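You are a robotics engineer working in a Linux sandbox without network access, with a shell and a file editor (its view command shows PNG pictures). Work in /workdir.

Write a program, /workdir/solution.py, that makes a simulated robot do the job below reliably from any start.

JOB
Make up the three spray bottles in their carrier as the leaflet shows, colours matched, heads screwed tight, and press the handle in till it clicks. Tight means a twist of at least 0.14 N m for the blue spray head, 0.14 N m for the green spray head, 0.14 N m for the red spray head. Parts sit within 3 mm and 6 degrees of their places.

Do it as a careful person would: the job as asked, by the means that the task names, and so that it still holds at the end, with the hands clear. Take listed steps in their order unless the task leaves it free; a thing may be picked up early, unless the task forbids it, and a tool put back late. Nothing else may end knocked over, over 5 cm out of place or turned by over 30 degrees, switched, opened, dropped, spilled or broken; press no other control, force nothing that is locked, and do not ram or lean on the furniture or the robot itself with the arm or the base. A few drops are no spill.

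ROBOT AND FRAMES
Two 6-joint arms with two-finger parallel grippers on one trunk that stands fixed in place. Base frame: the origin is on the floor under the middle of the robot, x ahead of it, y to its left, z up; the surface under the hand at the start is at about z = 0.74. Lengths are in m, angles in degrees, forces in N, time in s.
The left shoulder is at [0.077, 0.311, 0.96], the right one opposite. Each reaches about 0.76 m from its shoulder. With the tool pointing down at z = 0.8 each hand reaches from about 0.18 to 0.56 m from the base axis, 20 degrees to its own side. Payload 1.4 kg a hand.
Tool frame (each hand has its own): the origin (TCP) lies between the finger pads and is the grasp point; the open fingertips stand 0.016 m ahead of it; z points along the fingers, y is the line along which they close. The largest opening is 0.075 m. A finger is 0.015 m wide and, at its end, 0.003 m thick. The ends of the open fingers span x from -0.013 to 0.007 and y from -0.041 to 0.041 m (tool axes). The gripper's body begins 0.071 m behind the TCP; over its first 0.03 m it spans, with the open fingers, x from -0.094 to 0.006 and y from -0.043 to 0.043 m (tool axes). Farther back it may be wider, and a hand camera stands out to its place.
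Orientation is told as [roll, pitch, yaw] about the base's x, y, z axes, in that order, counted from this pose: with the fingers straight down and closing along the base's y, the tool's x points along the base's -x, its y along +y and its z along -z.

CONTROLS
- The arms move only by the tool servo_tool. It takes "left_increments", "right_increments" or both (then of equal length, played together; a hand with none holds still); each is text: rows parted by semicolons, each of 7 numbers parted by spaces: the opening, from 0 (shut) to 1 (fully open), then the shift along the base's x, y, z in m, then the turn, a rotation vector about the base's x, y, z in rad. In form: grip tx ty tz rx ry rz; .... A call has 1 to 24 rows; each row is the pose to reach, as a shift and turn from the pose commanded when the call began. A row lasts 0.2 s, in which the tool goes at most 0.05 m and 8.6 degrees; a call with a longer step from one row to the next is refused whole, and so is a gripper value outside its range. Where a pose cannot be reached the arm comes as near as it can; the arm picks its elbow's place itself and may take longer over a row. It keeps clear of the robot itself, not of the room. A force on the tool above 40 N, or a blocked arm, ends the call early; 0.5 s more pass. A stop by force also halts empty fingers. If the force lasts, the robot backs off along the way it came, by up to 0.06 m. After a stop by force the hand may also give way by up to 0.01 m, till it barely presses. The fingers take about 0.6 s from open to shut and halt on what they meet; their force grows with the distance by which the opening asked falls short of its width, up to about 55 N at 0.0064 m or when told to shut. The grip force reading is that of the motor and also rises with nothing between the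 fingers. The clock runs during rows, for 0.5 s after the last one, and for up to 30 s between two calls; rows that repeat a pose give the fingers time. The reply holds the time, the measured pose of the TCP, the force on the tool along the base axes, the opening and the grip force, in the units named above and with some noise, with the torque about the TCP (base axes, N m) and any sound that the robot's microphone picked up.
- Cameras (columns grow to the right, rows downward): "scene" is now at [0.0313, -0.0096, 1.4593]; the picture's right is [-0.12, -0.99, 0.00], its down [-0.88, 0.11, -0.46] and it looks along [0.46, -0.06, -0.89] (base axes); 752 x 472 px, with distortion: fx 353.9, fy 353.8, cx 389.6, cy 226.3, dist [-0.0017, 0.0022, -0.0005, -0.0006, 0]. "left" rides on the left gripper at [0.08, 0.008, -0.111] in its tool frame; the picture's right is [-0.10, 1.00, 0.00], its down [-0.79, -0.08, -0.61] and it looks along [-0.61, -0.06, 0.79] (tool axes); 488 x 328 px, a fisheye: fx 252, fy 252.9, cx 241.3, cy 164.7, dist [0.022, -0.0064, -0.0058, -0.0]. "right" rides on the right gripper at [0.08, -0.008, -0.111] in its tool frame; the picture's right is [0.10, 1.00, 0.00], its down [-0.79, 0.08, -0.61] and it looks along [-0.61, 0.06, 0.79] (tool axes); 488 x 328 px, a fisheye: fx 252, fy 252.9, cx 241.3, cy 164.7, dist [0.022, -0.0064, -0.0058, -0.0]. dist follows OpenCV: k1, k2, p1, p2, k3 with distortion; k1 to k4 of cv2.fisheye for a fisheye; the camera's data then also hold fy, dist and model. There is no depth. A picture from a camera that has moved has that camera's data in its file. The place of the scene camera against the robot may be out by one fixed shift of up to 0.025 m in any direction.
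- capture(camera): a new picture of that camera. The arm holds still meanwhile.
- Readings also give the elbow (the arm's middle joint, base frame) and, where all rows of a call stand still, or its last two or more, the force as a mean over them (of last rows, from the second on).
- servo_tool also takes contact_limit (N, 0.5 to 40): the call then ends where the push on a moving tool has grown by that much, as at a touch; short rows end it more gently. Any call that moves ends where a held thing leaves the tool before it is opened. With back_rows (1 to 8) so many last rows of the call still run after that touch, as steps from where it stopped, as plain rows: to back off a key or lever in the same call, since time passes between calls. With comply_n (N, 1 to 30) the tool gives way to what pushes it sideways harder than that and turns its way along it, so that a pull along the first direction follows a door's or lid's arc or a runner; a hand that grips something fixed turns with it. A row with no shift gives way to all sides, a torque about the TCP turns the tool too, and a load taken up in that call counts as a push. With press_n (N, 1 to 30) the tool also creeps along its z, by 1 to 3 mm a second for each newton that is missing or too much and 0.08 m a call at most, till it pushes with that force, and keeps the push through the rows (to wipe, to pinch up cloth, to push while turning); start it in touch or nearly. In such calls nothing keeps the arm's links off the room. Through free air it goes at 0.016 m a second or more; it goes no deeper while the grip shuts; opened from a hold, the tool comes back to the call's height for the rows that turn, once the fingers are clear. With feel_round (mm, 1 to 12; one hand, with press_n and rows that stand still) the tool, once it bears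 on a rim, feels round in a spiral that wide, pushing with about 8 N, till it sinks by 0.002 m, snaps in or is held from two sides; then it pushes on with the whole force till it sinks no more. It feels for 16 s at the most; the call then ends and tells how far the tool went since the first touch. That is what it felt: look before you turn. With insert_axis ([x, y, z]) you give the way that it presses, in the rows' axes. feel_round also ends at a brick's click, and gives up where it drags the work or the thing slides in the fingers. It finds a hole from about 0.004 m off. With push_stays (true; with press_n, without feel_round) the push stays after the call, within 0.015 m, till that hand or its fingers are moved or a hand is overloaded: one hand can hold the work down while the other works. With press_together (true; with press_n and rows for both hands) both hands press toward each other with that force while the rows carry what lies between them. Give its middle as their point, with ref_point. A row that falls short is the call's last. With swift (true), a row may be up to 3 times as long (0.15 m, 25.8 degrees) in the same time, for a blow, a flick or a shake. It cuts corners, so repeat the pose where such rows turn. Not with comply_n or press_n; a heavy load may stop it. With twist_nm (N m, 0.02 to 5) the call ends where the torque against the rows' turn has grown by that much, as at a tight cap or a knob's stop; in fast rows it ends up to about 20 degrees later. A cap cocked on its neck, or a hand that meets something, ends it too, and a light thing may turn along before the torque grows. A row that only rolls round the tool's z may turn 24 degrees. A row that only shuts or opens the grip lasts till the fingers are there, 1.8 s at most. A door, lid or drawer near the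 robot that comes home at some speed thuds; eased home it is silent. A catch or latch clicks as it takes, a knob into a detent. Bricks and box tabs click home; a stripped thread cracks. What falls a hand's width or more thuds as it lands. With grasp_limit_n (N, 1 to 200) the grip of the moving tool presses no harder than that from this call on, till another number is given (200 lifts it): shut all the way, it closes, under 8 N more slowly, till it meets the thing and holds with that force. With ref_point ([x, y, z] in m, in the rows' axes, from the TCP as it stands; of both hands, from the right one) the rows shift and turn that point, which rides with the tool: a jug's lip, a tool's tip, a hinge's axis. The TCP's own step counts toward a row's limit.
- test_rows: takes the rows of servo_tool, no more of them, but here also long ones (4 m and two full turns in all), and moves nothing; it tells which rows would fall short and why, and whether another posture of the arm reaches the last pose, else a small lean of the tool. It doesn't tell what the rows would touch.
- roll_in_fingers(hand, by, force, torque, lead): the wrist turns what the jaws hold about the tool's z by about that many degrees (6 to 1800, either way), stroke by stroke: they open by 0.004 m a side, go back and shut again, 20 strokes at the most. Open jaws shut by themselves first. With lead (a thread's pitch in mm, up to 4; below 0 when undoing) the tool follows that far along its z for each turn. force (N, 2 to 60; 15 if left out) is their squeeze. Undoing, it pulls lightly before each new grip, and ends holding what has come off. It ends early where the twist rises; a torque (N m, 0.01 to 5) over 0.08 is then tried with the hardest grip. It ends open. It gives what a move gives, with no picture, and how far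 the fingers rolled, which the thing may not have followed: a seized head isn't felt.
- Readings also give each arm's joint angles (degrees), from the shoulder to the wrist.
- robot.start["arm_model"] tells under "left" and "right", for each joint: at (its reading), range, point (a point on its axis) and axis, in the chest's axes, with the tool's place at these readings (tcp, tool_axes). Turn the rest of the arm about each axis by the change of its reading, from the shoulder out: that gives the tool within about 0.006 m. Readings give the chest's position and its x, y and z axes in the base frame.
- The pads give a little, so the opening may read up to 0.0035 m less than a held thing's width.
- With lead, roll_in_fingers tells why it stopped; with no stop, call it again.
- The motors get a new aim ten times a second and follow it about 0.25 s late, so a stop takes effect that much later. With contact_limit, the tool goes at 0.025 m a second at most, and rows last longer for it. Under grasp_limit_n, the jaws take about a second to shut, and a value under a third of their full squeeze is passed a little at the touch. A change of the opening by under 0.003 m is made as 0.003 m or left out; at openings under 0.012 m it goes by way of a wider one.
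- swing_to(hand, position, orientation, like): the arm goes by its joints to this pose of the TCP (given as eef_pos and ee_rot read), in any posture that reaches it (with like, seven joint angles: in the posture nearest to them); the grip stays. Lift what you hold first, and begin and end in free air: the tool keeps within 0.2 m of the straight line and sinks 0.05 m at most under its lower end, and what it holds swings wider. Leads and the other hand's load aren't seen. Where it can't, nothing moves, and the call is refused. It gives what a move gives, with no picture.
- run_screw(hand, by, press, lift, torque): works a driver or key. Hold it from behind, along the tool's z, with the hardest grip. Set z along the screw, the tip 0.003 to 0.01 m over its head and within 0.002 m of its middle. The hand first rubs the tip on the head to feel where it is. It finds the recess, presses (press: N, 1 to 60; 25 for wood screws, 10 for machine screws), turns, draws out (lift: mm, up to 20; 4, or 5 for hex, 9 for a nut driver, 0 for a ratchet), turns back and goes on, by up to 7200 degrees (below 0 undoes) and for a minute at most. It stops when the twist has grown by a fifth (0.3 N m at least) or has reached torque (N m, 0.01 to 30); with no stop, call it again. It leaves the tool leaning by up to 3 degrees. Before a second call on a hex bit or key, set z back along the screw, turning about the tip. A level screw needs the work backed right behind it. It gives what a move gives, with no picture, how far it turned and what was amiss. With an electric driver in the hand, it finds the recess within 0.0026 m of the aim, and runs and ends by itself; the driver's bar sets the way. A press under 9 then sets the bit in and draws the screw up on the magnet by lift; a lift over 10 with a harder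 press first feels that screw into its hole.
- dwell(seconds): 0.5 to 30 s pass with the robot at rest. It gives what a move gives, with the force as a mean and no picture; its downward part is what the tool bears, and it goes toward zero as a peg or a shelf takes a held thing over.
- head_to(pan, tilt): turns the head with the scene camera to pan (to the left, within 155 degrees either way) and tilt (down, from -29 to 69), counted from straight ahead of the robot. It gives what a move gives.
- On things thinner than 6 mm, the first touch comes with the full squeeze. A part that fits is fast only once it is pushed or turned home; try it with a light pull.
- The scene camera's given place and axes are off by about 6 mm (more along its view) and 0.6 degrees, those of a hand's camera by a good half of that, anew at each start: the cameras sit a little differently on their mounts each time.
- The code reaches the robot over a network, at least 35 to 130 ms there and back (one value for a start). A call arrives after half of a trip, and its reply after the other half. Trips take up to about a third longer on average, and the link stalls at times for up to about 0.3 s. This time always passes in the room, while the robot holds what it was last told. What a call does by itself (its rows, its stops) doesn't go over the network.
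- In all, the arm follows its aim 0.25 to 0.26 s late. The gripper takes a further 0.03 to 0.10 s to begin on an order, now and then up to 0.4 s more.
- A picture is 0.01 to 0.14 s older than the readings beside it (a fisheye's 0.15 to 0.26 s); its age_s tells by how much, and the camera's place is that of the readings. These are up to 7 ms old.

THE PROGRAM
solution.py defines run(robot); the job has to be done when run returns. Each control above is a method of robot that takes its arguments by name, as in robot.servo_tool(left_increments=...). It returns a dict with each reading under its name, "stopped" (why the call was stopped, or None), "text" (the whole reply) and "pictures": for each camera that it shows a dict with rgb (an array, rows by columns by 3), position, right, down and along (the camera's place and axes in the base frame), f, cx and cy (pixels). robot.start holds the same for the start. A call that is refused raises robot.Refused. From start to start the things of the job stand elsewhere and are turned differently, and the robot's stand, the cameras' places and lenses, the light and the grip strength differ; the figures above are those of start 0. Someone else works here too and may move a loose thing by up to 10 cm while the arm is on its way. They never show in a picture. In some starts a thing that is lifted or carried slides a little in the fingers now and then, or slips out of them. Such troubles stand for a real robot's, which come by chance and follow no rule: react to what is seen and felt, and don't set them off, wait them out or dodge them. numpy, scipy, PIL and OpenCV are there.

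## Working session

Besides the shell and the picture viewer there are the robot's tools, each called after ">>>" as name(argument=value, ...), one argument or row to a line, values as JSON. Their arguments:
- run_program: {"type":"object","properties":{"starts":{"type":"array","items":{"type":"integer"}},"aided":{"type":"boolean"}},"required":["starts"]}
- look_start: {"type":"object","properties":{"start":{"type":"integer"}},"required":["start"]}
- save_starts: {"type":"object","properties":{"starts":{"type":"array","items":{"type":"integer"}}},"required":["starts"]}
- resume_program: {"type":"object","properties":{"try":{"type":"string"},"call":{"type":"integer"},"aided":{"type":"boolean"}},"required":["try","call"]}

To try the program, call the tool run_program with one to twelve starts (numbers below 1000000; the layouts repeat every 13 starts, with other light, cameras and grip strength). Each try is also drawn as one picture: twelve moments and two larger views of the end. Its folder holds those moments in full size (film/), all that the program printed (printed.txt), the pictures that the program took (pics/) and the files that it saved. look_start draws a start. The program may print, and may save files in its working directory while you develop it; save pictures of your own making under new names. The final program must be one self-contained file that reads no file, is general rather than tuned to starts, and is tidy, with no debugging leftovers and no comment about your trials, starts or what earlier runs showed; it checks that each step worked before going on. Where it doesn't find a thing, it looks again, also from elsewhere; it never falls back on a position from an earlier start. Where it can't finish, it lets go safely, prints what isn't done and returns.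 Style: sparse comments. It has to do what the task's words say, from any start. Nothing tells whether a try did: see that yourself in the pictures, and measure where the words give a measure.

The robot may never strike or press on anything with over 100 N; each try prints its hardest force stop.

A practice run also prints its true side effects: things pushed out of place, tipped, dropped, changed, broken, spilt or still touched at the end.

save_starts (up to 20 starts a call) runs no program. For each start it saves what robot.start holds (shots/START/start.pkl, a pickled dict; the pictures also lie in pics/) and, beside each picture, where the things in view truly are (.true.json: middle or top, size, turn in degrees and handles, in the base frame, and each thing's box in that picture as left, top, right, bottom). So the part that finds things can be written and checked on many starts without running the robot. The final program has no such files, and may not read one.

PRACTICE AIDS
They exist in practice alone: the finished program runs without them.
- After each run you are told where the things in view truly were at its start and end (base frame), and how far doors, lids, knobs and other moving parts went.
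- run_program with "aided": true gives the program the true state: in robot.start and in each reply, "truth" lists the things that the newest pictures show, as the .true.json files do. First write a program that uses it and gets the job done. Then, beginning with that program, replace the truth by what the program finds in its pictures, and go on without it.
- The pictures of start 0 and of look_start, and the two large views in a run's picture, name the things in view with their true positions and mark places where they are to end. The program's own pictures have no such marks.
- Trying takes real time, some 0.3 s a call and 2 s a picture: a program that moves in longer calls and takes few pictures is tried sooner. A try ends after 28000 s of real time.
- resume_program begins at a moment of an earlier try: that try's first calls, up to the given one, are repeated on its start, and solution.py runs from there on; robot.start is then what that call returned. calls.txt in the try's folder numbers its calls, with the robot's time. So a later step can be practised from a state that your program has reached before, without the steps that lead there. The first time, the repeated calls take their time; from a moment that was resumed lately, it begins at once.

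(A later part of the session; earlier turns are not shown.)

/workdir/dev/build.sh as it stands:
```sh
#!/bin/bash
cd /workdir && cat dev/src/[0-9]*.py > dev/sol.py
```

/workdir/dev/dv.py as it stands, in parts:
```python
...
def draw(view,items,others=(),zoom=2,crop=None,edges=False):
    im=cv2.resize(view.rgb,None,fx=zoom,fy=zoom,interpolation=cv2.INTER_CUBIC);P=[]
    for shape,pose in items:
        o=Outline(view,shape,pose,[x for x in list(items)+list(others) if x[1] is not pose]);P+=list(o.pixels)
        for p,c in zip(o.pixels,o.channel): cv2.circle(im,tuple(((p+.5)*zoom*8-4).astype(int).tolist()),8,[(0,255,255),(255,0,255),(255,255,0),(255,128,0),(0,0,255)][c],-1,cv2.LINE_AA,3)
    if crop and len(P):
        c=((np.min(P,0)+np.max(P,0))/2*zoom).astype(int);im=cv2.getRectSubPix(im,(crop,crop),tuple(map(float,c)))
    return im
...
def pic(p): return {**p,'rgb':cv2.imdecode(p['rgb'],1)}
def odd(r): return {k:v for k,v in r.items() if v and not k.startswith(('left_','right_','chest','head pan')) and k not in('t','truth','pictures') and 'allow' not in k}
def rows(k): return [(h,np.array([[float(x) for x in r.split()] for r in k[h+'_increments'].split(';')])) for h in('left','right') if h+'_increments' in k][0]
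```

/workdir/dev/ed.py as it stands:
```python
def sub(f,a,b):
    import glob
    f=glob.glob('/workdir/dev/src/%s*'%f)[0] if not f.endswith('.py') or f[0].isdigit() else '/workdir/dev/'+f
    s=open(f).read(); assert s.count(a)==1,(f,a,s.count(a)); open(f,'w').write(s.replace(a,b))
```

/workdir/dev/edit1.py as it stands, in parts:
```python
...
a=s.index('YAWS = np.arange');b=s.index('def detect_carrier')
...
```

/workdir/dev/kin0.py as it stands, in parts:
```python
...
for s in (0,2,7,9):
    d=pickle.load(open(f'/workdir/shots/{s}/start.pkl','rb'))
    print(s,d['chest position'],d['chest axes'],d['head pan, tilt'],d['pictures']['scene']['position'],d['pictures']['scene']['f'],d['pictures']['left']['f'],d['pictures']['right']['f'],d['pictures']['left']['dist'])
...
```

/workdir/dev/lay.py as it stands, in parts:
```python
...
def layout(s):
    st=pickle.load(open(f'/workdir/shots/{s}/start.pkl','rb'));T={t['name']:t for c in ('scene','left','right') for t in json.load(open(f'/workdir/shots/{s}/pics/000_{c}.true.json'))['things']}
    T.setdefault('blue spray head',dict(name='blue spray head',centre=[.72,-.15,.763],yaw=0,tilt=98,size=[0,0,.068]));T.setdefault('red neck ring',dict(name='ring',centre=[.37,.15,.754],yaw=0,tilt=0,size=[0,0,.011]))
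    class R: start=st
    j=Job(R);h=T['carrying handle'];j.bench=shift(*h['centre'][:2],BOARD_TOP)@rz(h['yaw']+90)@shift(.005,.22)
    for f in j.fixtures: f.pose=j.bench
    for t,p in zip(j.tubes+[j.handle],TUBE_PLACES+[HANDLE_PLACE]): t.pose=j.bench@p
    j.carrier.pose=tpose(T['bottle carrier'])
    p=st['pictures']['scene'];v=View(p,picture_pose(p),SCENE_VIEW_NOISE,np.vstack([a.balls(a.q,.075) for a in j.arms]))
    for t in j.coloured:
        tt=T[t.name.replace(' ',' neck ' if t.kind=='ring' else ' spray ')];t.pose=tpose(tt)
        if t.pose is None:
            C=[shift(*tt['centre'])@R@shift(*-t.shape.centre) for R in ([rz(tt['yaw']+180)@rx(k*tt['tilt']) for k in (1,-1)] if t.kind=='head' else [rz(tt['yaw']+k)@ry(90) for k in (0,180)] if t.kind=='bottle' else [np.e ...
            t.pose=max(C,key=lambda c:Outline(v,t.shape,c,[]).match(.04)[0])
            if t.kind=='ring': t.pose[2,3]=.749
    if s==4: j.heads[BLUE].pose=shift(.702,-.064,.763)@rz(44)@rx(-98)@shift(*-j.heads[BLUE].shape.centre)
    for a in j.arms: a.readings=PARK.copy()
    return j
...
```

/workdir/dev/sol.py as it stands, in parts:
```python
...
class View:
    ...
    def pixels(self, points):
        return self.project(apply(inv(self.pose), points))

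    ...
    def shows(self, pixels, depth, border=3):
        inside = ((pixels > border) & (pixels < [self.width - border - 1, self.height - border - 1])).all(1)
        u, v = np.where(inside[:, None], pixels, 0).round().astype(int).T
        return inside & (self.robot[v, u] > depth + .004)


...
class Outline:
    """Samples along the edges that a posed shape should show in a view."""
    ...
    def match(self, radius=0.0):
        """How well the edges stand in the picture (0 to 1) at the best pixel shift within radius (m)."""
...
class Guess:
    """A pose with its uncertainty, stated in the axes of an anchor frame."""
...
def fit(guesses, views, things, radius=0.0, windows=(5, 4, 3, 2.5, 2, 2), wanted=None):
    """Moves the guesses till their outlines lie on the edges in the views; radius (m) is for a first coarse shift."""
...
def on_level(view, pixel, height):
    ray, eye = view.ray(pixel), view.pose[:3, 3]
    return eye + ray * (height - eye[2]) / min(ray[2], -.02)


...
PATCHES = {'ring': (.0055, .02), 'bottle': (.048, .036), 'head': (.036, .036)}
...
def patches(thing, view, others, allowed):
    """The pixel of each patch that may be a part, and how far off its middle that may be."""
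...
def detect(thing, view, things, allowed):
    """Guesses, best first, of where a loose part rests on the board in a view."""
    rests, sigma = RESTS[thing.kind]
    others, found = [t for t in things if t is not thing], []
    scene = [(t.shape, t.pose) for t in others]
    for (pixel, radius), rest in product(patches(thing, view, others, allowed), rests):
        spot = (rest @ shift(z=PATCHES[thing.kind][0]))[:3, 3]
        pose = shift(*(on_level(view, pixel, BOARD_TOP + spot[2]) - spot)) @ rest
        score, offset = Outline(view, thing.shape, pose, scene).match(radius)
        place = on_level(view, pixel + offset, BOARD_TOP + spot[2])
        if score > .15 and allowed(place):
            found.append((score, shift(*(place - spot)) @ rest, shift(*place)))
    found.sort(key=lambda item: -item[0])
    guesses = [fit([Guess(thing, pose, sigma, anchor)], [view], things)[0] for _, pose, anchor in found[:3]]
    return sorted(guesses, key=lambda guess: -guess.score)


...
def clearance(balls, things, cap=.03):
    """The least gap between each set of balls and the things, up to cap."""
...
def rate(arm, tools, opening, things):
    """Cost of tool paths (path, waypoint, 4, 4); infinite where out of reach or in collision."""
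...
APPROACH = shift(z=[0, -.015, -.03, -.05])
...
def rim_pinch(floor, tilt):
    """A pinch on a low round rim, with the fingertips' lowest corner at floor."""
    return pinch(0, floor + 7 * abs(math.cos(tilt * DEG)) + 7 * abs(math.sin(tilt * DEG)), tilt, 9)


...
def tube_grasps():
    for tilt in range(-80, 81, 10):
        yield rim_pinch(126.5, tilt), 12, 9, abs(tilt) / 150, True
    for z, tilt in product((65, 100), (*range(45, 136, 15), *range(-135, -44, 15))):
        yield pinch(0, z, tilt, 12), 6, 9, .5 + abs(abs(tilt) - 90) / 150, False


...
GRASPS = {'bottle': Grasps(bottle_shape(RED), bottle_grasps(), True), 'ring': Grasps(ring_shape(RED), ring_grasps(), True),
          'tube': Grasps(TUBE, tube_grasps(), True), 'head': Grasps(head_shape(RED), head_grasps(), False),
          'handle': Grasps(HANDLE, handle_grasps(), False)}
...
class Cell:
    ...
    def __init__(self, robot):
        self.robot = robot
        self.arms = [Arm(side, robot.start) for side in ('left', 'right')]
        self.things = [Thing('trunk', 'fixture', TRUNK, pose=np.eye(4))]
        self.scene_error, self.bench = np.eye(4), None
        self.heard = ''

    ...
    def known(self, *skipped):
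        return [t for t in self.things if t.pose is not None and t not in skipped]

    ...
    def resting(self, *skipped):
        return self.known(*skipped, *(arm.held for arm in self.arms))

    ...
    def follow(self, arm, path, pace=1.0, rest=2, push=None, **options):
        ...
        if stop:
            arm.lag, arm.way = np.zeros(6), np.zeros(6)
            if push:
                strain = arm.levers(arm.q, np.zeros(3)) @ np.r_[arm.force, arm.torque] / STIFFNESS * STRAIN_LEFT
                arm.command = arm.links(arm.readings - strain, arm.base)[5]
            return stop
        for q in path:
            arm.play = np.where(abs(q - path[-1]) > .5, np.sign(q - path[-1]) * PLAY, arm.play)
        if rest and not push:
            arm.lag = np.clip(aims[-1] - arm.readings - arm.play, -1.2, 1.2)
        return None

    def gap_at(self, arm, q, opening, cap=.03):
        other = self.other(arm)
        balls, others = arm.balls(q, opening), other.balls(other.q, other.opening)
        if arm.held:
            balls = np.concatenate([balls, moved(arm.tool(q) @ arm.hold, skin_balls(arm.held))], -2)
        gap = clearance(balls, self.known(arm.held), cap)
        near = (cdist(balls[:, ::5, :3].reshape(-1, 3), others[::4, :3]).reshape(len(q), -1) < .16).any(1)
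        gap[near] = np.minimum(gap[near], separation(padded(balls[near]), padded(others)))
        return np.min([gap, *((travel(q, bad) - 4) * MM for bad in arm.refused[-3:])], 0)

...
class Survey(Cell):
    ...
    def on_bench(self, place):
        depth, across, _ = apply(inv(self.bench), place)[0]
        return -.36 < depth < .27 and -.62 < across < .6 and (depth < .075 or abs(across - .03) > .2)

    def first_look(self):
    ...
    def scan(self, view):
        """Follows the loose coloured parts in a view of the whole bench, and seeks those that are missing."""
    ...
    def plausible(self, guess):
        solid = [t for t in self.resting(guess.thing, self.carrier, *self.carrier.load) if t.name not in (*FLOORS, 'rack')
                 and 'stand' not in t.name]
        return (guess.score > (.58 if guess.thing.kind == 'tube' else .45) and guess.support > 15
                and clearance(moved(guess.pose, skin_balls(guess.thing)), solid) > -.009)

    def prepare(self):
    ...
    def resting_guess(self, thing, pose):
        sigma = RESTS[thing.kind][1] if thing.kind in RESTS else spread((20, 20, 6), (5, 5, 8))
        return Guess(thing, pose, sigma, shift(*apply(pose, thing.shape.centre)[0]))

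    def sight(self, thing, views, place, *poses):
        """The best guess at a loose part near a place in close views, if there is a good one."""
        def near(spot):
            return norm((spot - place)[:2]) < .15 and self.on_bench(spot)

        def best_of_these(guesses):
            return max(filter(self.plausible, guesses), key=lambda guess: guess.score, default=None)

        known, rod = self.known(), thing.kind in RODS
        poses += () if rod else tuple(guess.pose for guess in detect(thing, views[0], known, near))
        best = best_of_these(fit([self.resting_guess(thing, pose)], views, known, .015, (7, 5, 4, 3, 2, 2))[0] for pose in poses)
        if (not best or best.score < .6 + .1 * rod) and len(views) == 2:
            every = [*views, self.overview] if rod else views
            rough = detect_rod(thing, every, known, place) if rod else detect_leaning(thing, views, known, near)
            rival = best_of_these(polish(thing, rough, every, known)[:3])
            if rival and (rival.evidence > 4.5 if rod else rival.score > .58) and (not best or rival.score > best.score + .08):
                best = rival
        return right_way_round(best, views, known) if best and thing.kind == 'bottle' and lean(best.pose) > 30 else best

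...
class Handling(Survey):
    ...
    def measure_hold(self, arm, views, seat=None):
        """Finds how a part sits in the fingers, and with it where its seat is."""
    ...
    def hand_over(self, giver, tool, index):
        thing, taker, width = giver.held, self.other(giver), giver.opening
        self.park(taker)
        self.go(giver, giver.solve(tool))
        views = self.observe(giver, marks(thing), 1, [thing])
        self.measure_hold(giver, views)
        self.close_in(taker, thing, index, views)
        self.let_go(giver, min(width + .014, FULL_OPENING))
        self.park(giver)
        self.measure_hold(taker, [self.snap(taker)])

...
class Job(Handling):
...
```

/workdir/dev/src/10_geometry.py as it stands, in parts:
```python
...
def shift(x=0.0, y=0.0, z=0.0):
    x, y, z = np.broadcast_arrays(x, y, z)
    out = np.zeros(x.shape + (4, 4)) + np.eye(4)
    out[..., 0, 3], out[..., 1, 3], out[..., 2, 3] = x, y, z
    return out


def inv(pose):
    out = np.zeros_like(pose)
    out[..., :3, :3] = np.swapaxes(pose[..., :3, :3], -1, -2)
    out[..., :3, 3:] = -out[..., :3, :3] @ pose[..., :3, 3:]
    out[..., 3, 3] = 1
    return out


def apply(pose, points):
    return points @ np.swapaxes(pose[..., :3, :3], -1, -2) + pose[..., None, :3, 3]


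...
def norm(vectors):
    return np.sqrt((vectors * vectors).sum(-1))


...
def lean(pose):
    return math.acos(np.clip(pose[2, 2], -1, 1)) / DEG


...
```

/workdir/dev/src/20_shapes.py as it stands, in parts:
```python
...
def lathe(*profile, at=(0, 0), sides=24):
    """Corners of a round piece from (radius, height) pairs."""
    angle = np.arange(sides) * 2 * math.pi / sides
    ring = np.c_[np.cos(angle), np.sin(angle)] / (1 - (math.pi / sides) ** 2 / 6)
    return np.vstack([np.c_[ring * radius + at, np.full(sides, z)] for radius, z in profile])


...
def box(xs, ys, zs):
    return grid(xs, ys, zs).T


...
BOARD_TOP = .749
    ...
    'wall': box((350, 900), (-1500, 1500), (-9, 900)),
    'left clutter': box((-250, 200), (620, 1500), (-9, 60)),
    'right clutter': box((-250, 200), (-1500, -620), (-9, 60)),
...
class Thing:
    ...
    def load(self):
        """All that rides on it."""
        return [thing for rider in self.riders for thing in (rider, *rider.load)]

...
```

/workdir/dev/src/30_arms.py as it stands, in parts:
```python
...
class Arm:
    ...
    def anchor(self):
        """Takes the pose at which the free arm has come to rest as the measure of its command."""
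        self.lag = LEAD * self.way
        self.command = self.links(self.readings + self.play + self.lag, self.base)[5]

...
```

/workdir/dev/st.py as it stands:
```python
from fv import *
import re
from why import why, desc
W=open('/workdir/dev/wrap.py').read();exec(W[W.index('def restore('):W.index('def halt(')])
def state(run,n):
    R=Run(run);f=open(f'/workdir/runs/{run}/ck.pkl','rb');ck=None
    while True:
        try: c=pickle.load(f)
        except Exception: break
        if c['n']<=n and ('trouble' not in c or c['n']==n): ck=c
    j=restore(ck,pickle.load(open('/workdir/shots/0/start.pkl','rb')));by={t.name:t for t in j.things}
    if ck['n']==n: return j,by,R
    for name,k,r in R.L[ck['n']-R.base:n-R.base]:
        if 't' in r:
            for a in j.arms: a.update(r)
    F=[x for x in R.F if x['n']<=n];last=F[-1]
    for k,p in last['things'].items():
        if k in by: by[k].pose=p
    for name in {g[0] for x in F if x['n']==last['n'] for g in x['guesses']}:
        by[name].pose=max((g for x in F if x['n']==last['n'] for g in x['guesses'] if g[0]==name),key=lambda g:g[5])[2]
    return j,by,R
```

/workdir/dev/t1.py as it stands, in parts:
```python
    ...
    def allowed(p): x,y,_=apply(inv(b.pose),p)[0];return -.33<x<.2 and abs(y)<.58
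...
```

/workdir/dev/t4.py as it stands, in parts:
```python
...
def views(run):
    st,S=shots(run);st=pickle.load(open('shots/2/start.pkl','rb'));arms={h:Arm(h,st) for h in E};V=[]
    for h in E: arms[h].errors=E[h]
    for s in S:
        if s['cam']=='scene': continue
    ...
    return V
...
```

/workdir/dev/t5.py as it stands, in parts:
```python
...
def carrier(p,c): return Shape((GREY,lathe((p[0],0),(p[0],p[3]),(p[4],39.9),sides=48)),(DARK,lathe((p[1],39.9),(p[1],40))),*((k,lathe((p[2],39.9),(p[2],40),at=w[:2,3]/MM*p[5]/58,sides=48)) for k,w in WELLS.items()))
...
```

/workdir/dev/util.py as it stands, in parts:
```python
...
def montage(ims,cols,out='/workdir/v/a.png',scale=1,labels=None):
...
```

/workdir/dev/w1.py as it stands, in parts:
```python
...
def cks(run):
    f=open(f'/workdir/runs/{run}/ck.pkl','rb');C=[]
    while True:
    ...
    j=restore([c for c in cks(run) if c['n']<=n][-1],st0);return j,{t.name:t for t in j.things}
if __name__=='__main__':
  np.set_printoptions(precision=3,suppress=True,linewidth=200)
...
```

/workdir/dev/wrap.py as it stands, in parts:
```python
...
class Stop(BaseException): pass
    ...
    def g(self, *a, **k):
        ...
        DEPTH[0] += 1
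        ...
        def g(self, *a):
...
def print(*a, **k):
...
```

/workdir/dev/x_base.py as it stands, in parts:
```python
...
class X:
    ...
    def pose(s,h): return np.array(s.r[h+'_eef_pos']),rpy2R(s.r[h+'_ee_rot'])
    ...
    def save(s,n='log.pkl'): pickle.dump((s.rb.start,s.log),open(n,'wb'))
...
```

```bash
cd /workdir; sed -n 58,93p runs/042_start48/log.txt | cut -c1-160; cd dev; cat > w4.py <<'E'
from w1 import *
for c in cks('042_start48')[:3]: print(c['n'],{k:(v[0][:3,3].round(3),round(lean(v[0]))) for k,v in c['things'].items() if v[0] is not None and ('bottle' in k or 'ring' in k or 'head' in k)})
for t in json.load(open('/workdir/shots/9/pics/000_scene.true.json'))['things']: print(t['name'],t['centre'],t.get('tilt'))
E
python w4.py; grep -A14 "has moved" ../runs/035_start19/log.txt ../runs/035_start16/log.txt ../runs/037_start38/log.txt -B8 | grep "sight \|PRINT" | grep -v fit | cut -c1-160
```

```text
 102  218.4    fit sight red bottle 0.76/371 [-0.1 -1.4 -0.2  0.1  0.5 -0.4]
 102  218.4    fit sight red bottle 0.76/372 [-0.1 -1.5 -0.2  0.   0.4 -0.5]
 102  218.4    fit sight red bottle 0.63/354 [ 0.5 -1.3 -0.5  0.2  0.5 -0.4]
 102  218.4    fit right_way_round red bottle 0.62/355 [ 0.4  0.2 -0.3 -0.3 -0.3 -0. ]
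 102  218.4   sight 0.76/372 at [304.9  77.6 775.4] lean 90
 102  218.4   fit locate green bottle 0.64/85 [ 3.1 -4.9 -0.2 -0.3 -0.9  1.5]
 102  218.4   fit locate red ring 0.92/172 [ 1.4 -5.  -0.4 -0.6 -1.7  0.1]
 102  218.4   fit locate green ring 0.80/166 [ 1.4 -4.7 -0.1 -1.1 -1.8  0.1]
 102  218.4   fit locate blue ring 0.73/191 [ 3.  -4.6 -0.1  1.4  0.7  0.3]
 102  218.4  pick (5.21,R,1421) w52 t-90{}
 102  218.4  pick R red bottle 1421 ()
 105  228.4    fit confirm red bottle 0.77/569 [-0.1  3.1  1.7  0.4 -0.1  0.1]
 106  231.6    slide R miss [-1.1 -0.3  1.1  0.  -0.1 -0.2] F [-0.1 -0.1  0.3] CL
 107  232.8    slide R miss [-0.5 -0.8  0.3 -0.2  0.1  0.1] F [-1.1 -1.3  0.1] 
 108  234.9   close_in (R,red bottle) w52 t-90 open 49.8
 109  237.5   slide R miss [ 1.4  0.3 -2.  -0.2  0.1  0. ] F [ 0.2  0.1 -1. ]  part [ 1.4  0.3 -2.2]
 110  237.5   fit measure_hold red bottle 0.49/115 [-0.7 -0.1  0.1  0.4 -1.  -0.4]
 110  237.5   fit measure_hold red bottle 0.39/80 [-0.8 -0.4  1.7 -4.1  5.3  1.1]
 110  237.5   fit measure_hold red bottle 0.49/115 [ -0.2  -0.4   2.8  10.7 -15.2  -3.5]
 110  237.5   fit measure_hold red bottle 0.25/69 [ 0.4  0.5 -0.1  0.  -0.4  0.5]
 110  237.5   fit measure_hold red bottle 0.08/129 [ 0.9  0.1  1.   1.1 -2.4 -1. ]
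 110  237.5  ===== advance red bottle carrier
 110  237.5  hand_over R 474
 113  245.7   look L [-8. 20.  5.]
 114  245.7   fit measure_hold red bottle 0.51/254 [ 0.4  0.4 -0.4  0.1  0.  -0.3]
 114  245.7   fit measure_hold red bottle 0.52/255 [ 0.2  2.1 -2.3 -1.2 13.2 11.9]
 114  245.7   fit measure_hold red bottle 0.23/278 [ 2.1 -0.8  1.  -0.5 -4.4 -4.9]
 114  245.7   fit measure_hold red bottle 0.14/182 [ 1.3  4.8 -5.2 -0.2  0.1  0.8]
 114  245.7   fit measure_hold red bottle 0.11/260 [ 6.6 -3.8  3.7 -3.9 -1.5 -5. ]
 116  251.4    fit confirm red bottle 0.51/334 [ 1.4 -2.8  0.8 -0.1  0.1  0. ]
 117  252.7    slide L miss [-0.7  0.1 -0.2 -0.2  0.1 -0. ] F [-0.7  0.5 -0.3] 
 118  255.7    slide L miss [ 0.9  0.5  0.5  0.3 -0.2 -0.1] F [-0.2 -0.1  0.3] CL
 119  258.1   close_in (L,red bottle) w25 t70 open 24.3
 119  258.1   let_go R 0.0638
 121  261.5    withdraw R [ -0.1  -0.6 -48.4   0.3  -0.   -0.2] F [-0.2  0.1 -0.6]
 123  265.5   fit measure_hold red bottle 0.79/101 [-0.6 -1.2 -1.9 -0.6  0.9 -0.3]
65 {'red bottle': (array([ 1.059, -0.315,  0.773]), 91), 'green bottle': (array([0.296, 0.25 , 0.749]), 0), 'blue bottle': (array([0.384, 0.36 , 0.749]), 0), 'red head': (array([ 0.712, -0.234,  0.757]), 2), 'green head': (array([ 0.55 , -0.238,  0.768]), 97), 'blue head': (array([ 0.787, -0.239,  0.769]), 99), 'red ring': (array([0.438, 0.093, 0.749]), 2), 'green ring': (array([0.398, 0.03 , 0.749]), 2), 'blue ring': (array([0.273, 0.147, 0.749]), 1)}
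71 {'green bottle': (array([0.296, 0.25 , 0.749]), 0), 'blue bottle': (array([0.384, 0.36 , 0.749]), 0), 'red head': (array([ 0.712, -0.234,  0.757]), 2), 'green head': (array([ 0.55 , -0.238,  0.768]), 97), 'blue head': (array([ 0.787, -0.239,  0.769]), 99), 'red ring': (array([0.438, 0.093, 0.749]), 2), 'green ring': (array([0.398, 0.03 , 0.749]), 2), 'blue ring': (array([0.273, 0.147, 0.749]), 1)}
75 {'green bottle': (array([0.296, 0.25 , 0.749]), 0), 'blue bottle': (array([0.384, 0.36 , 0.749]), 0), 'red head': (array([ 0.712, -0.234,  0.757]), 2), 'green head': (array([ 0.55 , -0.238,  0.768]), 97), 'blue head': (array([ 0.787, -0.239,  0.769]), 99), 'red ring': (array([0.438, 0.093, 0.749]), 2), 'green ring': (array([0.398, 0.03 , 0.749]), 2), 'blue ring': (array([0.273, 0.147, 0.749]), 1)}
bottle carrier [0.546, -0.034, 0.769] 0
blue spray bottle [0.38, 0.344, 0.815] 0
blue neck ring [0.269, 0.133, 0.754] 0
dip tube [0.405, 0.263, 0.822] 0
green spray bottle [0.293, 0.235, 0.815] 0
green neck ring [0.391, 0.018, 0.754] 0
dip tube [0.447, 0.22, 0.822] 0
red spray bottle [0.374, 0.125, 0.815] 0
red neck ring [0.43, 0.079, 0.754] 0
dip tube [0.489, 0.178, 0.822] 0
green spray head [0.573, -0.239, 0.763] 98
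red spray head [0.69, -0.25, 0.791] 0
carrying handle [0.776, -0.115, 0.864] 0
tube stand [0.447, 0.221, 0.771] 0
storage label [0.313, 0.419, 0.815] 0
label feeder [0.331, 0.437, 0.777] 0
../runs/035_start19/log.txt:  73  124.7   PRINT Trying again: the green bottle has moved.
../runs/035_start16/log.txt: 190  368.6   PRINT Trying again: the green ring has moved.
../runs/037_start38/log.txt: 210  418.3  PRINT Trying again: the red ring has moved.
```

```bash
cd /workdir/dev; cat > w4.py <<'E'
from w1 import *
f=open('/workdir/runs/042_start48/fits.pkl','rb')
for i in range(8):
    x=pickle.load(f);p=x['things'].get('red bottle');print(x['n'],x['who'],None if p is None else (p[:3,3].round(3),round(lean(p))))
E
python w4.py; cd ..; python - <<'E'
from PIL import Image
im=Image.open('runs/042_start48/film.png')
out=Image.new('RGB',(1280,500))
for k,i in enumerate((0,1)):
    x0,y0=(i%4)*320,(i//4)*200
    out.paste(im.crop((x0+80,y0+50,x0+208,y0+150)).resize((640,500),Image.BICUBIC),(k*640,0))
out.save('v/a.png')
E
```

```text
5 first_look None
5 find_bench None
65 align_scene None
65 find_bench (array([ 1.061, -0.294,  0.773]), 91)
65 refine_bench (array([ 1.059, -0.315,  0.773]), 91)
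71 sight (array([ 1.059, -0.315,  0.773]), 91)
71 sight (array([ 1.059, -0.315,  0.773]), 91)
71 sight (array([ 1.059, -0.315,  0.773]), 91)
```

View /workdir/v/a.png

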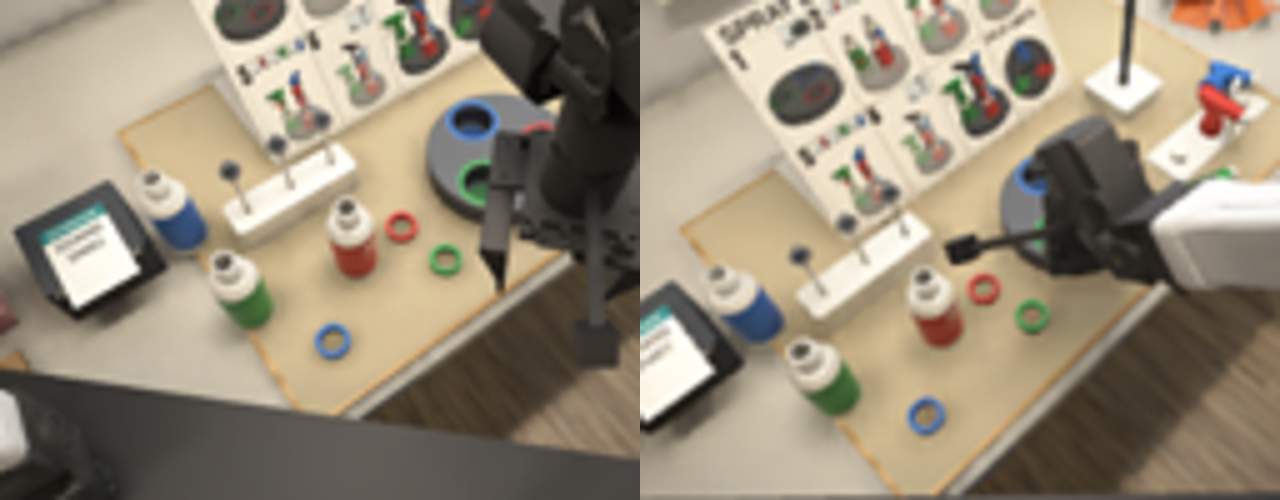

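>>> save_starts(
  starts=[39,40,41,42,43,44,45,46,47,48,49,50,1001,1002,1003,1004,1005,1006,1007,1008],
)

```text
shots/39: start.pkl, pics/000_scene.true.json, pics/000_right.true.json, pics/000_left.true.json
shots/40: start.pkl, pics/000_scene.true.json, pics/000_right.true.json, pics/000_left.true.json
shots/41: start.pkl, pics/000_scene.true.json, pics/000_right.true.json, pics/000_left.true.json
shots/42: start.pkl, pics/000_scene.true.json, pics/000_right.true.json, pics/000_left.true.json
shots/43: start.pkl, pics/000_scene.true.json, pics/000_right.true.json, pics/000_left.true.json
shots/44: start.pkl, pics/000_scene.true.json, pics/000_right.true.json, pics/000_left.true.json
shots/45: start.pkl, pics/000_scene.true.json, pics/000_right.true.json, pics/000_left.true.json
shots/46: start.pkl, pics/000_scene.true.json, pics/000_right.true.json, pics/000_left.true.json
shots/47: start.pkl, pics/000_scene.true.json, pics/000_right.true.json, pics/000_left.true.json
shots/48: start.pkl, pics/000_scene.true.json, pics/000_right.true.json, pics/000_left.true.json
shots/49: start.pkl, pics/000_scene.true.json, pics/000_right.true.json, pics/000_left.true.json
shots/50: start.pkl, pics/000_scene.true.json, pics/000_right.true.json, pics/000_left.true.json
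shots/1001: start.pkl, pics/000_scene.true.json, pics/000_right.true.json, pics/000_left.true.json
shots/1002: start.pkl, pics/000_scene.true.json, pics/000_right.true.json, pics/000_left.true.json
shots/1003: start.pkl, pics/000_scene.true.json, pics/000_right.true.json, pics/000_left.true.json
shots/1004: start.pkl, pics/000_scene.true.json, pics/000_right.true.json, pics/000_left.true.json
shots/1005: start.pkl, pics/000_scene.true.json, pics/000_right.true.json, pics/000_left.true.json
shots/1006: start.pkl, pics/000_scene.true.json, pics/000_right.true.json, pics/000_left.true.json
shots/1007: start.pkl, pics/000_scene.true.json, pics/000_right.true.json, pics/000_left.true.json
shots/1008: start.pkl, pics/000_scene.true.json, pics/000_right.true.json, pics/000_left.true.json
```

>>> save_starts(
  starts=[1009,1010,1011,1012,1013,1014,1015,1016,1017,1018,1019,1020,1021,1022,1023,1024,1025,1026,1027,1028],
)

```text
shots/1009: start.pkl, pics/000_scene.true.json, pics/000_right.true.json, pics/000_left.true.json
shots/1010: start.pkl, pics/000_scene.true.json, pics/000_right.true.json, pics/000_left.true.json
shots/1011: start.pkl, pics/000_scene.true.json, pics/000_right.true.json, pics/000_left.true.json
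shots/1012: start.pkl, pics/000_scene.true.json, pics/000_right.true.json, pics/000_left.true.json
shots/1013: start.pkl, pics/000_scene.true.json, pics/000_right.true.json, pics/000_left.true.json
shots/1014: start.pkl, pics/000_scene.true.json, pics/000_right.true.json, pics/000_left.true.json
shots/1015: start.pkl, pics/000_scene.true.json, pics/000_right.true.json, pics/000_left.true.json
shots/1016: start.pkl, pics/000_scene.true.json, pics/000_right.true.json, pics/000_left.true.json
shots/1017: start.pkl, pics/000_scene.true.json, pics/000_right.true.json, pics/000_left.true.json
shots/1018: start.pkl, pics/000_scene.true.json, pics/000_right.true.json, pics/000_left.true.json
shots/1019: start.pkl, pics/000_scene.true.json, pics/000_right.true.json, pics/000_left.true.json
shots/1020: start.pkl, pics/000_scene.true.json, pics/000_right.true.json, pics/000_left.true.json
shots/1021: start.pkl, pics/000_scene.true.json, pics/000_right.true.json, pics/000_left.true.json
shots/1022: start.pkl, pics/000_scene.true.json, pics/000_right.true.json, pics/000_left.true.json
shots/1023: start.pkl, pics/000_scene.true.json, pics/000_right.true.json, pics/000_left.true.json
shots/1024: start.pkl, pics/000_scene.true.json, pics/000_right.true.json, pics/000_left.true.json
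shots/1025: start.pkl, pics/000_scene.true.json, pics/000_right.true.json, pics/000_left.true.json
shots/1026: start.pkl, pics/000_scene.true.json, pics/000_right.true.json, pics/000_left.true.json
shots/1027: start.pkl, pics/000_scene.true.json, pics/000_right.true.json, pics/000_left.true.json
shots/1028: start.pkl, pics/000_scene.true.json, pics/000_right.true.json, pics/000_left.true.json
```

>>> save_starts(
  starts=[1029,1030,1031,1032,1033,1034,1035,1036,1037,1038,1039,1040,1041,1042,1043,1044,1045,1046,1047,1048],
)

```text
shots/1029: start.pkl, pics/000_scene.true.json, pics/000_right.true.json, pics/000_left.true.json
shots/1030: start.pkl, pics/000_scene.true.json, pics/000_right.true.json, pics/000_left.true.json
shots/1031: start.pkl, pics/000_scene.true.json, pics/000_right.true.json, pics/000_left.true.json
shots/1032: start.pkl, pics/000_scene.true.json, pics/000_right.true.json, pics/000_left.true.json
shots/1033: start.pkl, pics/000_scene.true.json, pics/000_right.true.json, pics/000_left.true.json
shots/1034: start.pkl, pics/000_scene.true.json, pics/000_right.true.json, pics/000_left.true.json
shots/1035: start.pkl, pics/000_scene.true.json, pics/000_right.true.json, pics/000_left.true.json
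shots/1036: start.pkl, pics/000_scene.true.json, pics/000_right.true.json, pics/000_left.true.json
shots/1037: start.pkl, pics/000_scene.true.json, pics/000_right.true.json, pics/000_left.true.json
shots/1038: start.pkl, pics/000_scene.true.json, pics/000_right.true.json, pics/000_left.true.json
shots/1039: start.pkl, pics/000_scene.true.json, pics/000_right.true.json, pics/000_left.true.json
shots/1040: start.pkl, pics/000_scene.true.json, pics/000_right.true.json, pics/000_left.true.json
shots/1041: start.pkl, pics/000_scene.true.json, pics/000_right.true.json, pics/000_left.true.json
shots/1042: start.pkl, pics/000_scene.true.json, pics/000_right.true.json, pics/000_left.true.json
shots/1043: start.pkl, pics/000_scene.true.json, pics/000_right.true.json, pics/000_left.true.json
shots/1044: start.pkl, pics/000_scene.true.json, pics/000_right.true.json, pics/000_left.true.json
shots/1045: start.pkl, pics/000_scene.true.json, pics/000_right.true.json, pics/000_left.true.json
shots/1046: start.pkl, pics/000_scene.true.json, pics/000_right.true.json, pics/000_left.true.json
shots/1047: start.pkl, pics/000_scene.true.json, pics/000_right.true.json, pics/000_left.true.json
shots/1048: start.pkl, pics/000_scene.true.json, pics/000_right.true.json, pics/000_left.true.json
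```

```bash
cd /workdir/dev; cp -r src src_042; cat > w5.py <<'E'
from dv import *
import os,sol
def first(s):
    st=pickle.load(open(f'/workdir/shots/{s}/start.pkl','rb'))
    class R: start=st
    j=Job(R);j.follow=lambda *a,**k:None;j.call=lambda name,**k:dict(pictures=st['pictures'])
    return j,j.first_look()
def truth(s): return {t['name'].replace('spray ','').replace('neck ','').replace('bottle carrier','carrier').replace('carrying ',''):t for c in('left','right','scene') for t in json.load(open(f'/workdir/shots/{s}/pics/000_{c}.true.json'))['things']}
S=sorted(int(x) for x in os.listdir('/workdir/shots') if x.isdigit())
if __name__=='__main__':
  bad=n=0;t0=time.time()
  for s in S[int(sys.argv[1])::2]:
    try: j,v=first(s)
    except Trouble as e: print(s,s%13,e);continue
    T=truth(s);off=j.carrier.centre-T['carrier']['centre'];j.scan(v);out=[]
    for t in j.coloured:
        if t.name not in T: continue
        c=np.array(T[t.name]['centre'])+off;P=c+box((-.02,.02),(-.02,.02),(0,));vis=v.shows(v.pixels(P),norm(P-v.pose[:3,3])).mean()
        n+=vis==1
        if t.pose is None:
            if vis==1: out.append(f'{t.name} none')
        elif norm((t.centre-c)[:2])>.025: out.append(f'{t.name} vis{vis:.1f} at {apply(inv(j.bench),t.centre)[0][:2].round(2)} off {norm((t.centre-c)[:2]):.2f}')
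    bad+=len(out)
    if out: print(s,s%13,'; '.join(out))
  print('bad',bad,'of',n,'%.0fs'%(time.time()-t0))
E
export OMP_NUM_THREADS=1; (python w5.py 0 > /tmp/a0 2>&1 & python w5.py 1 > /tmp/a1 2>&1; wait); cat /tmp/a0 /tmp/a1
```

```text
4 4 the carrier and its bench were not found
8 8 blue head none
12 12 red ring none
1010 9 the carrier and its bench were not found
1014 0 blue head none; green ring vis1.0 at [-0.01  0.06] off 0.27
1026 12 red ring none
1040 0 green ring vis1.0 at [-0.02  0.06] off 0.27
1042 2 blue head none
1044 4 blue ring none
bad 8 of 268 160s
9 9 red head vis0.0 at [-0.1   0.16] off 0.42
11 11 the carrier and its bench were not found
39 0 blue bottle none; green ring vis1.0 at [-0.02  0.06] off 0.26
1001 0 blue bottle none; blue head none
1013 12 red ring none
1019 5 blue bottle vis0.0 at [-0.01 -0.33] off 0.65
1027 0 blue bottle none; blue head none
1029 2 red ring vis0.5 at [-0.15 -0.41] off 0.81
1039 12 red ring none
1045 5 red bottle vis0.2 at [ 0.04 -0.45] off 0.68
bad 12 of 258 156s
```

```bash
cd /workdir/dev; cat > w6.py <<'E'
from w5 import *
ims=[];lab=[]
for a in sys.argv[1:]:
    s,name=a.split(':');name=name.replace('_',' ');j,v=first(int(s));T=truth(int(s));t=[t for t in j.things if t.name==name][0]
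    j.scan(v);pose=t.pose;t.pose=None
    c=np.array(T[name]['centre'])+j.carrier.centre-T['carrier']['centre']
    G=detect(t,v,j.known(),j.on_bench)
    print(a,'patches',[(p.round().tolist(),round(r,3)) for p,r in patches(t,v,j.known(),j.on_bench)],'true px',v.pixels(c[None])[0].round())
    print('   ',[(round(g.score,2),round(g.support),round(norm(apply(g.pose,t.shape.centre)[0]-c),3),bool(j.plausible(g))) for g in G])
    im=draw(v,[(t.shape,g.pose) for g in G[:1]],[(x.shape,x.pose) for x in j.known()],4)
    ims.append(cv2.getRectSubPix(im,(400,300),tuple(map(float,v.pixels(c[None])[0]*4))));lab.append(a)
montage(ims,3,labels=lab)
E
OMP_NUM_THREADS=1 python w6.py 39:blue_bottle 39:green_ring 1001:blue_head 8:blue_head 12:red_ring 1042:blue_head 1044:blue_ring 48:red_bottle 1027:blue_bottle
```

```text
39:blue_bottle patches [([582.0, 251.0], np.float64(0.022)), ([223.0, 260.0], np.float64(0.016)), ([347.0, 271.0], np.float64(0.013)), ([169.0, 295.0], np.float64(0.025))] true px [214. 248.]
    [(np.float64(0.39), 29, np.float64(0.257), False), (np.float64(0.37), 27, np.float64(0.279), False), (np.float64(0.36), 27, np.float64(0.277), False)]
39:green_ring patches [([219.0, 192.0], np.float64(0.012)), ([326.0, 212.0], np.float64(0.03)), ([173.0, 255.0], np.float64(0.032)), ([396.0, 288.0], np.float64(0.029))] true px [226. 190.]
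    [(np.float64(0.71), 24, np.float64(0.265), True), (np.float64(0.66), 35, np.float64(0.007), True)]
1001:blue_head patches [([551.0, 245.0], np.float64(0.029)), ([205.0, 269.0], np.float64(0.015)), ([332.0, 275.0], np.float64(0.013)), ([151.0, 308.0], np.float64(0.024))] true px [562. 242.]
    [(np.float64(0.19), 65, np.float64(0.845), False), (np.float64(0.18), 6, np.float64(0.485), False), (np.float64(0.05), 9, np.float64(0.49), False)]
8:blue_head patches [([357.0, 167.0], np.float64(0.013)), ([557.0, 170.0], np.float64(0.027)), ([245.0, 224.0], np.float64(0.017)), ([201.0, 285.0], np.float64(0.025))] true px [563. 177.]
    [(np.float64(0.07), 6, np.float64(0.67), False), (0.0, 0, np.float64(0.666), False), (0.0, 0, np.float64(0.669), False)]
12:red_ring patches [([420.0, 223.0], np.float64(0.023)), ([433.0, 239.0], np.float64(0.02)), ([468.0, 232.0], np.float64(0.026)), ([330.0, 256.0], np.float64(0.019))] true px [217. 232.]
    []
1042:blue_head patches [([402.0, 239.0], np.float64(0.012)), ([729.0, 293.0], np.float64(0.118)), ([562.0, 256.0], np.float64(0.037)), ([550.0, 274.0], np.float64(0.029)), ([178.0, 289.0], np.float64(0.014)), ([235.0, 296.0], np.float64(0.026))] true px [551. 265.]
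    [(np.float64(0.08), 8, np.float64(0.7), False), (0.0, 0, np.float64(0.701), False), (0.0, 0, np.float64(0.699), False)]
1044:blue_ring patches [([402.0, 93.0], np.float64(0.013)), ([434.0, 141.0], np.float64(0.029)), ([406.0, 161.0], np.float64(0.03)), ([342.0, 238.0], np.float64(0.014)), ([323.0, 300.0], np.float64(0.012))] true px [324. 298.]
    [(np.float64(0.34), 8, np.float64(0.004), False), (0.0, 0, np.float64(0.161), False)]
48:red_bottle patches [([511.0, 84.0], np.float64(0.013)), ([497.0, 89.0], np.float64(0.027)), ([416.0, 123.0], np.float64(0.037)), ([441.0, 178.0], np.float64(0.027)), ([377.0, 225.0], np.float64(0.028)), ([356.0, 240.0], np.float64(0.023))] true px [354. 228.]
    [(np.float64(0.5), 70, np.float64(0.005), True), (np.float64(0.29), 25, np.float64(0.797), False), (0.0, 0, np.float64(0.472), False)]
1027:blue_bottle patches [([231.0, 269.0], np.float64(0.013)), ([356.0, 285.0], np.float64(0.014)), ([583.0, 275.0], np.float64(0.028)), ([176.0, 302.0], np.float64(0.026))] true px [224. 256.]
    [(np.float64(0.4), 30, np.float64(0.279), False), (np.float64(0.38), 28, np.float64(0.276), False), (np.float64(0.37), 28, np.float64(0.257), False)]
```

View /workdir/v/a.png

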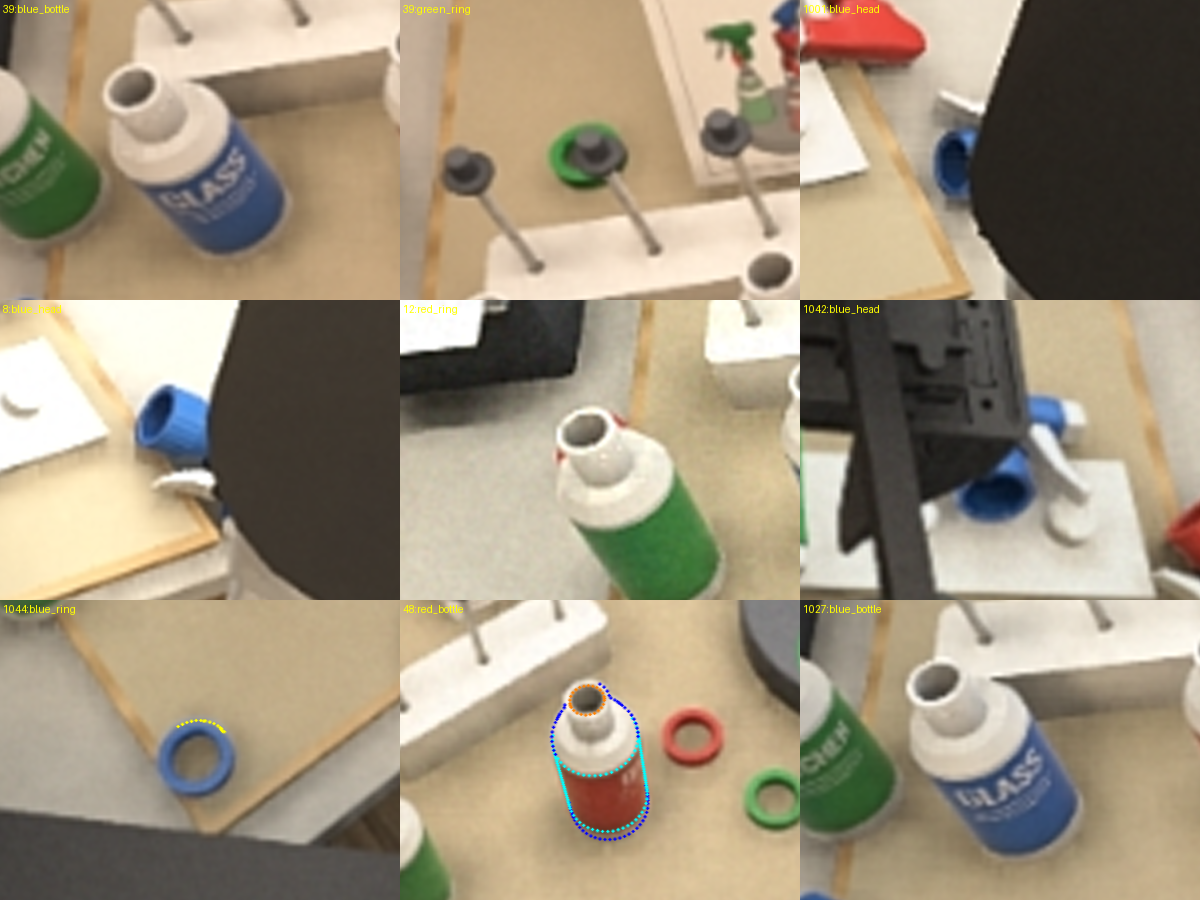

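```bash
cd /workdir/dev; cat > w7.py <<'E'
from w5 import *
ims=[];lab=[]
for s in (39,40,41,42,43,44,45,46,47,48,49,1002,1003,1012):
    try: j,v=first(s)
    except Trouble: continue
    X,Y=np.meshgrid(np.arange(.25,-.3,-.002),np.arange(-.25,-.8,-.002),indexing='ij');P=apply(j.bench,np.c_[X.ravel(),Y.ravel(),X.ravel()*0+.0])
    px=v.pixels(P).reshape(*X.shape,2).astype(np.float32);im=cv2.remap(v.rgb,px,None,cv2.INTER_LINEAR)
    for k in range(25,275,50): cv2.line(im,(k,0),(k,5),(255,0,255));cv2.line(im,(0,k),(5,k),(255,0,255))
    cv2.rectangle(im,(int((-.25+.43)/.002),int((.25-.12)/.002)),(int((-.25+.62)/.002),int((.25+.06)/.002)),(0,255,255))
    ims.append(im);lab.append(str(s))
montage(ims,5,labels=lab)
E
OMP_NUM_THREADS=1 python w7.py
```

```text
(no output)
```

View /workdir/v/a.png

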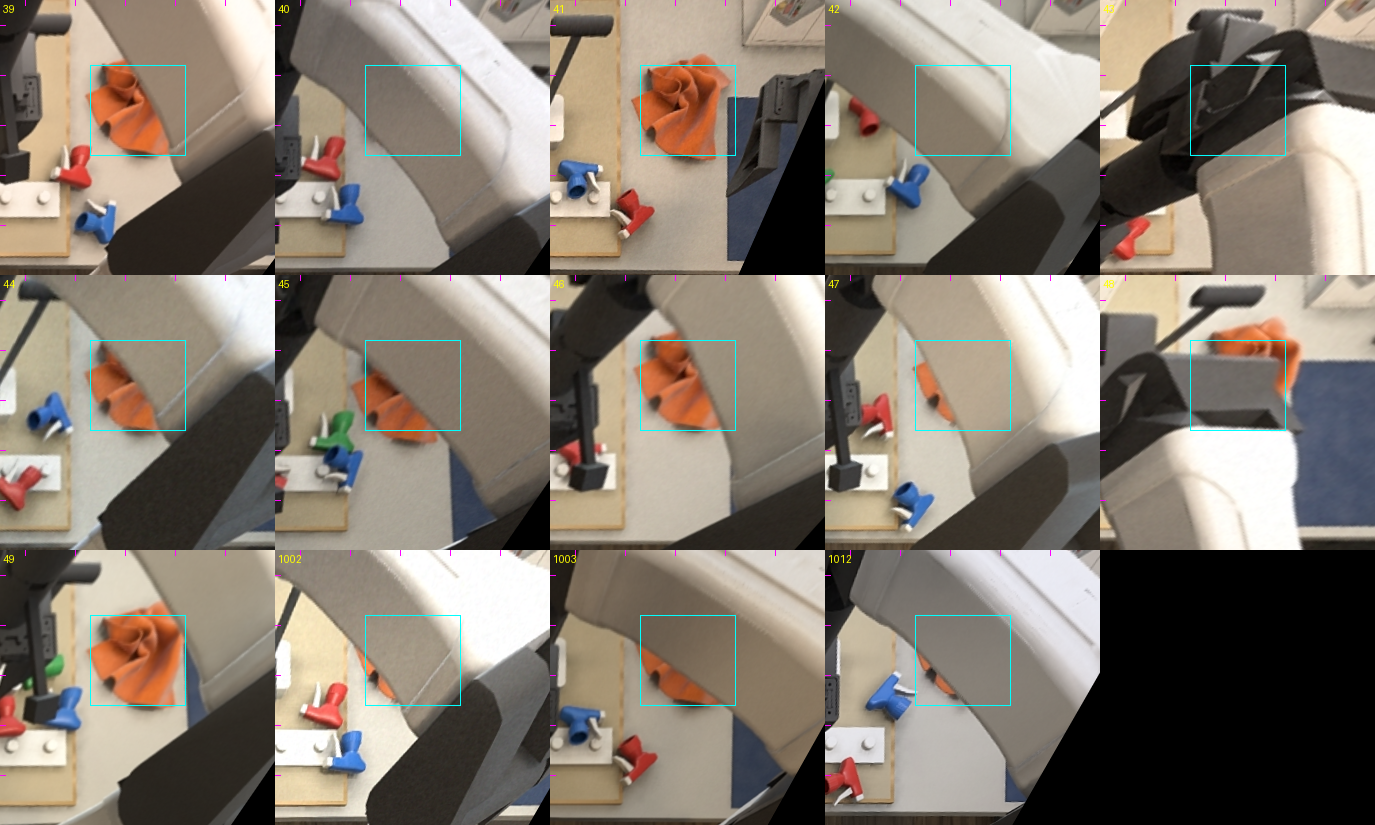

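```bash
cd /workdir/dev; cat > /tmp/e.py <<'E'
from ed import sub
sub('20', """    'left clutter':""", """    'cloth': lathe((80, -9), (80, -3), (50, 30), at=(30, -520), sides=8),
    'left clutter':""")
sub('40', """    others, found = [t for t in things if t is not thing], []
    scene = [(t.shape, t.pose) for t in others]
    for (pixel, radius), rest in product(patches(thing, view, others, allowed), rests):
        spot = (rest @ shift(z=PATCHES[thing.kind][0]))[:3, 3]
        pose = shift(*(on_level(view, pixel, BOARD_TOP + spot[2]) - spot)) @ rest
        score, offset = Outline(view, thing.shape, pose, scene).match(radius)
        place = on_level(view, pixel + offset, BOARD_TOP + spot[2])
        if score > .15 and allowed(place):
            found.append((score, shift(*(place - spot)) @ rest, shift(*place)))
    found.sort(key=lambda item: -item[0])
    guesses = [fit([Guess(thing, pose, sigma, anchor)], [view], things)[0] for _, pose, anchor in found[:3]]
    return sorted(guesses, key=lambda guess: -guess.score)
""", """    others, guesses = [t for t in things if t is not thing], []
    scene = [(t.shape, t.pose) for t in others]
    for pixel, radius in patches(thing, view, others, allowed):
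        found = []
        for rest in rests:
            spot = (rest @ shift(z=PATCHES[thing.kind][0]))[:3, 3]
            pose = shift(*(on_level(view, pixel, BOARD_TOP + spot[2]) - spot)) @ rest
            score, offset = Outline(view, thing.shape, pose, scene).match(radius)
            place = on_level(view, pixel + offset, BOARD_TOP + spot[2])
            if score > .15 and allowed(place):
                found.append((score + .15 * (rest is rests[0]), Guess(thing, shift(*(place - spot)) @ rest, sigma, shift(*place))))
        guesses += [fit([guess], [view], things)[0] for _, guess in sorted(found, key=lambda item: -item[0])[:3]]
    return sorted(guesses, key=lambda guess: -guess.evidence)
""")
sub('55', "rim_pinch(126.5, tilt)", "rim_pinch(127.5, tilt)")
sub('60', """        if rest and not push:
            arm.lag = np.clip(aims[-1] - arm.readings - arm.play, -1.2, 1.2)
""", """        if 'contact_limit' in options:
            arm.lag = np.clip(aims[-1] - arm.readings - arm.play, -1.2, 1.2)
        elif rest and not push:
            arm.anchor()
""")
sub('60', """        self.scene_error, self.bench = np.eye(4), None
""", """        self.unseen = []  # room to keep out of while a part is sought
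        self.scene_error, self.bench = np.eye(4), None
""")
sub('60', "gap = clearance(balls, self.known(arm.held), cap)", "gap = clearance(balls, self.known(arm.held) + self.unseen, cap)")
sub('80', """        self.measure_hold(giver, views)
        self.close_in""", """        self.measure_hold(giver, views)
        grasps = GRASPS[thing.kind]
        if rate(taker, (thing.pose @ grasps.poses[index] @ APPROACH)[None], grasps.opening[index], self.resting())[0] == np.inf:
            return
        self.close_in""")
sub('70', """        return (guess.score > (.58 if guess.thing.kind == 'tube' else .45) and guess.support > 15
""", """        return (guess.score > (.58 if guess.thing.kind == 'tube' else .45) and guess.support > 15
                and self.on_bench(apply(guess.pose, guess.thing.shape.centre)[0])
""")
sub('70', """        poses += () if rod else tuple(guess.pose for guess in detect(thing, views[0], known, near))
        best = best_of_these(fit([self.resting_guess(thing, pose)], views, known, .015, (7, 5, 4, 3, 2, 2))[0] for pose in poses)
""", """        poses += () if rod else tuple(guess.pose for guess in detect(thing, views[0], known, near)[:4])
        best = best_of_these(fit([self.resting_guess(thing, pose)], views, known, radius, (7, 5, 4, 3, 2, 2))[0]
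                             for pose, radius in product(poses, (.015, .007, .003) if rod else (.015,)))
""")
E
PYTHONPATH=. python /tmp/e.py && ./build.sh; export OMP_NUM_THREADS=1; (python w5.py 0 > /tmp/a0 2>&1 & python w5.py 1 > /tmp/a1 2>&1; wait); cat /tmp/a0 /tmp/a1
```

```text
4 4 the carrier and its bench were not found
8 8 blue head none
12 12 red ring none
40 1 green head vis0.2 at [-0.26  0.2 ] off 0.38
1010 9 the carrier and its bench were not found
1014 0 blue head none; green ring vis1.0 at [-0.01  0.06] off 0.27
1022 8 red head vis0.0 at [-0.26  0.24] off 0.61
1026 12 red ring none
1032 5 green head vis0.0 at [-0.22  0.15] off 0.34
1038 11 green head vis0.2 at [-0.19  0.13] off 0.28
1040 0 green ring vis1.0 at [-0.02  0.06] off 0.27
1042 2 blue head none
1044 4 blue ring none
bad 12 of 268 178s
9 9 red head vis0.0 at [-0.1   0.16] off 0.42; green head vis0.0 at [-0.17  0.15] off 0.33
11 11 the carrier and its bench were not found
1001 0 blue head none
1013 12 red ring none
1019 5 blue bottle vis0.0 at [-0.03 -0.01] off 0.35
1027 0 blue head none
1029 2 red ring vis0.5 at [-0.15 -0.41] off 0.81
1039 12 red ring none
bad 8 of 258 195s
```

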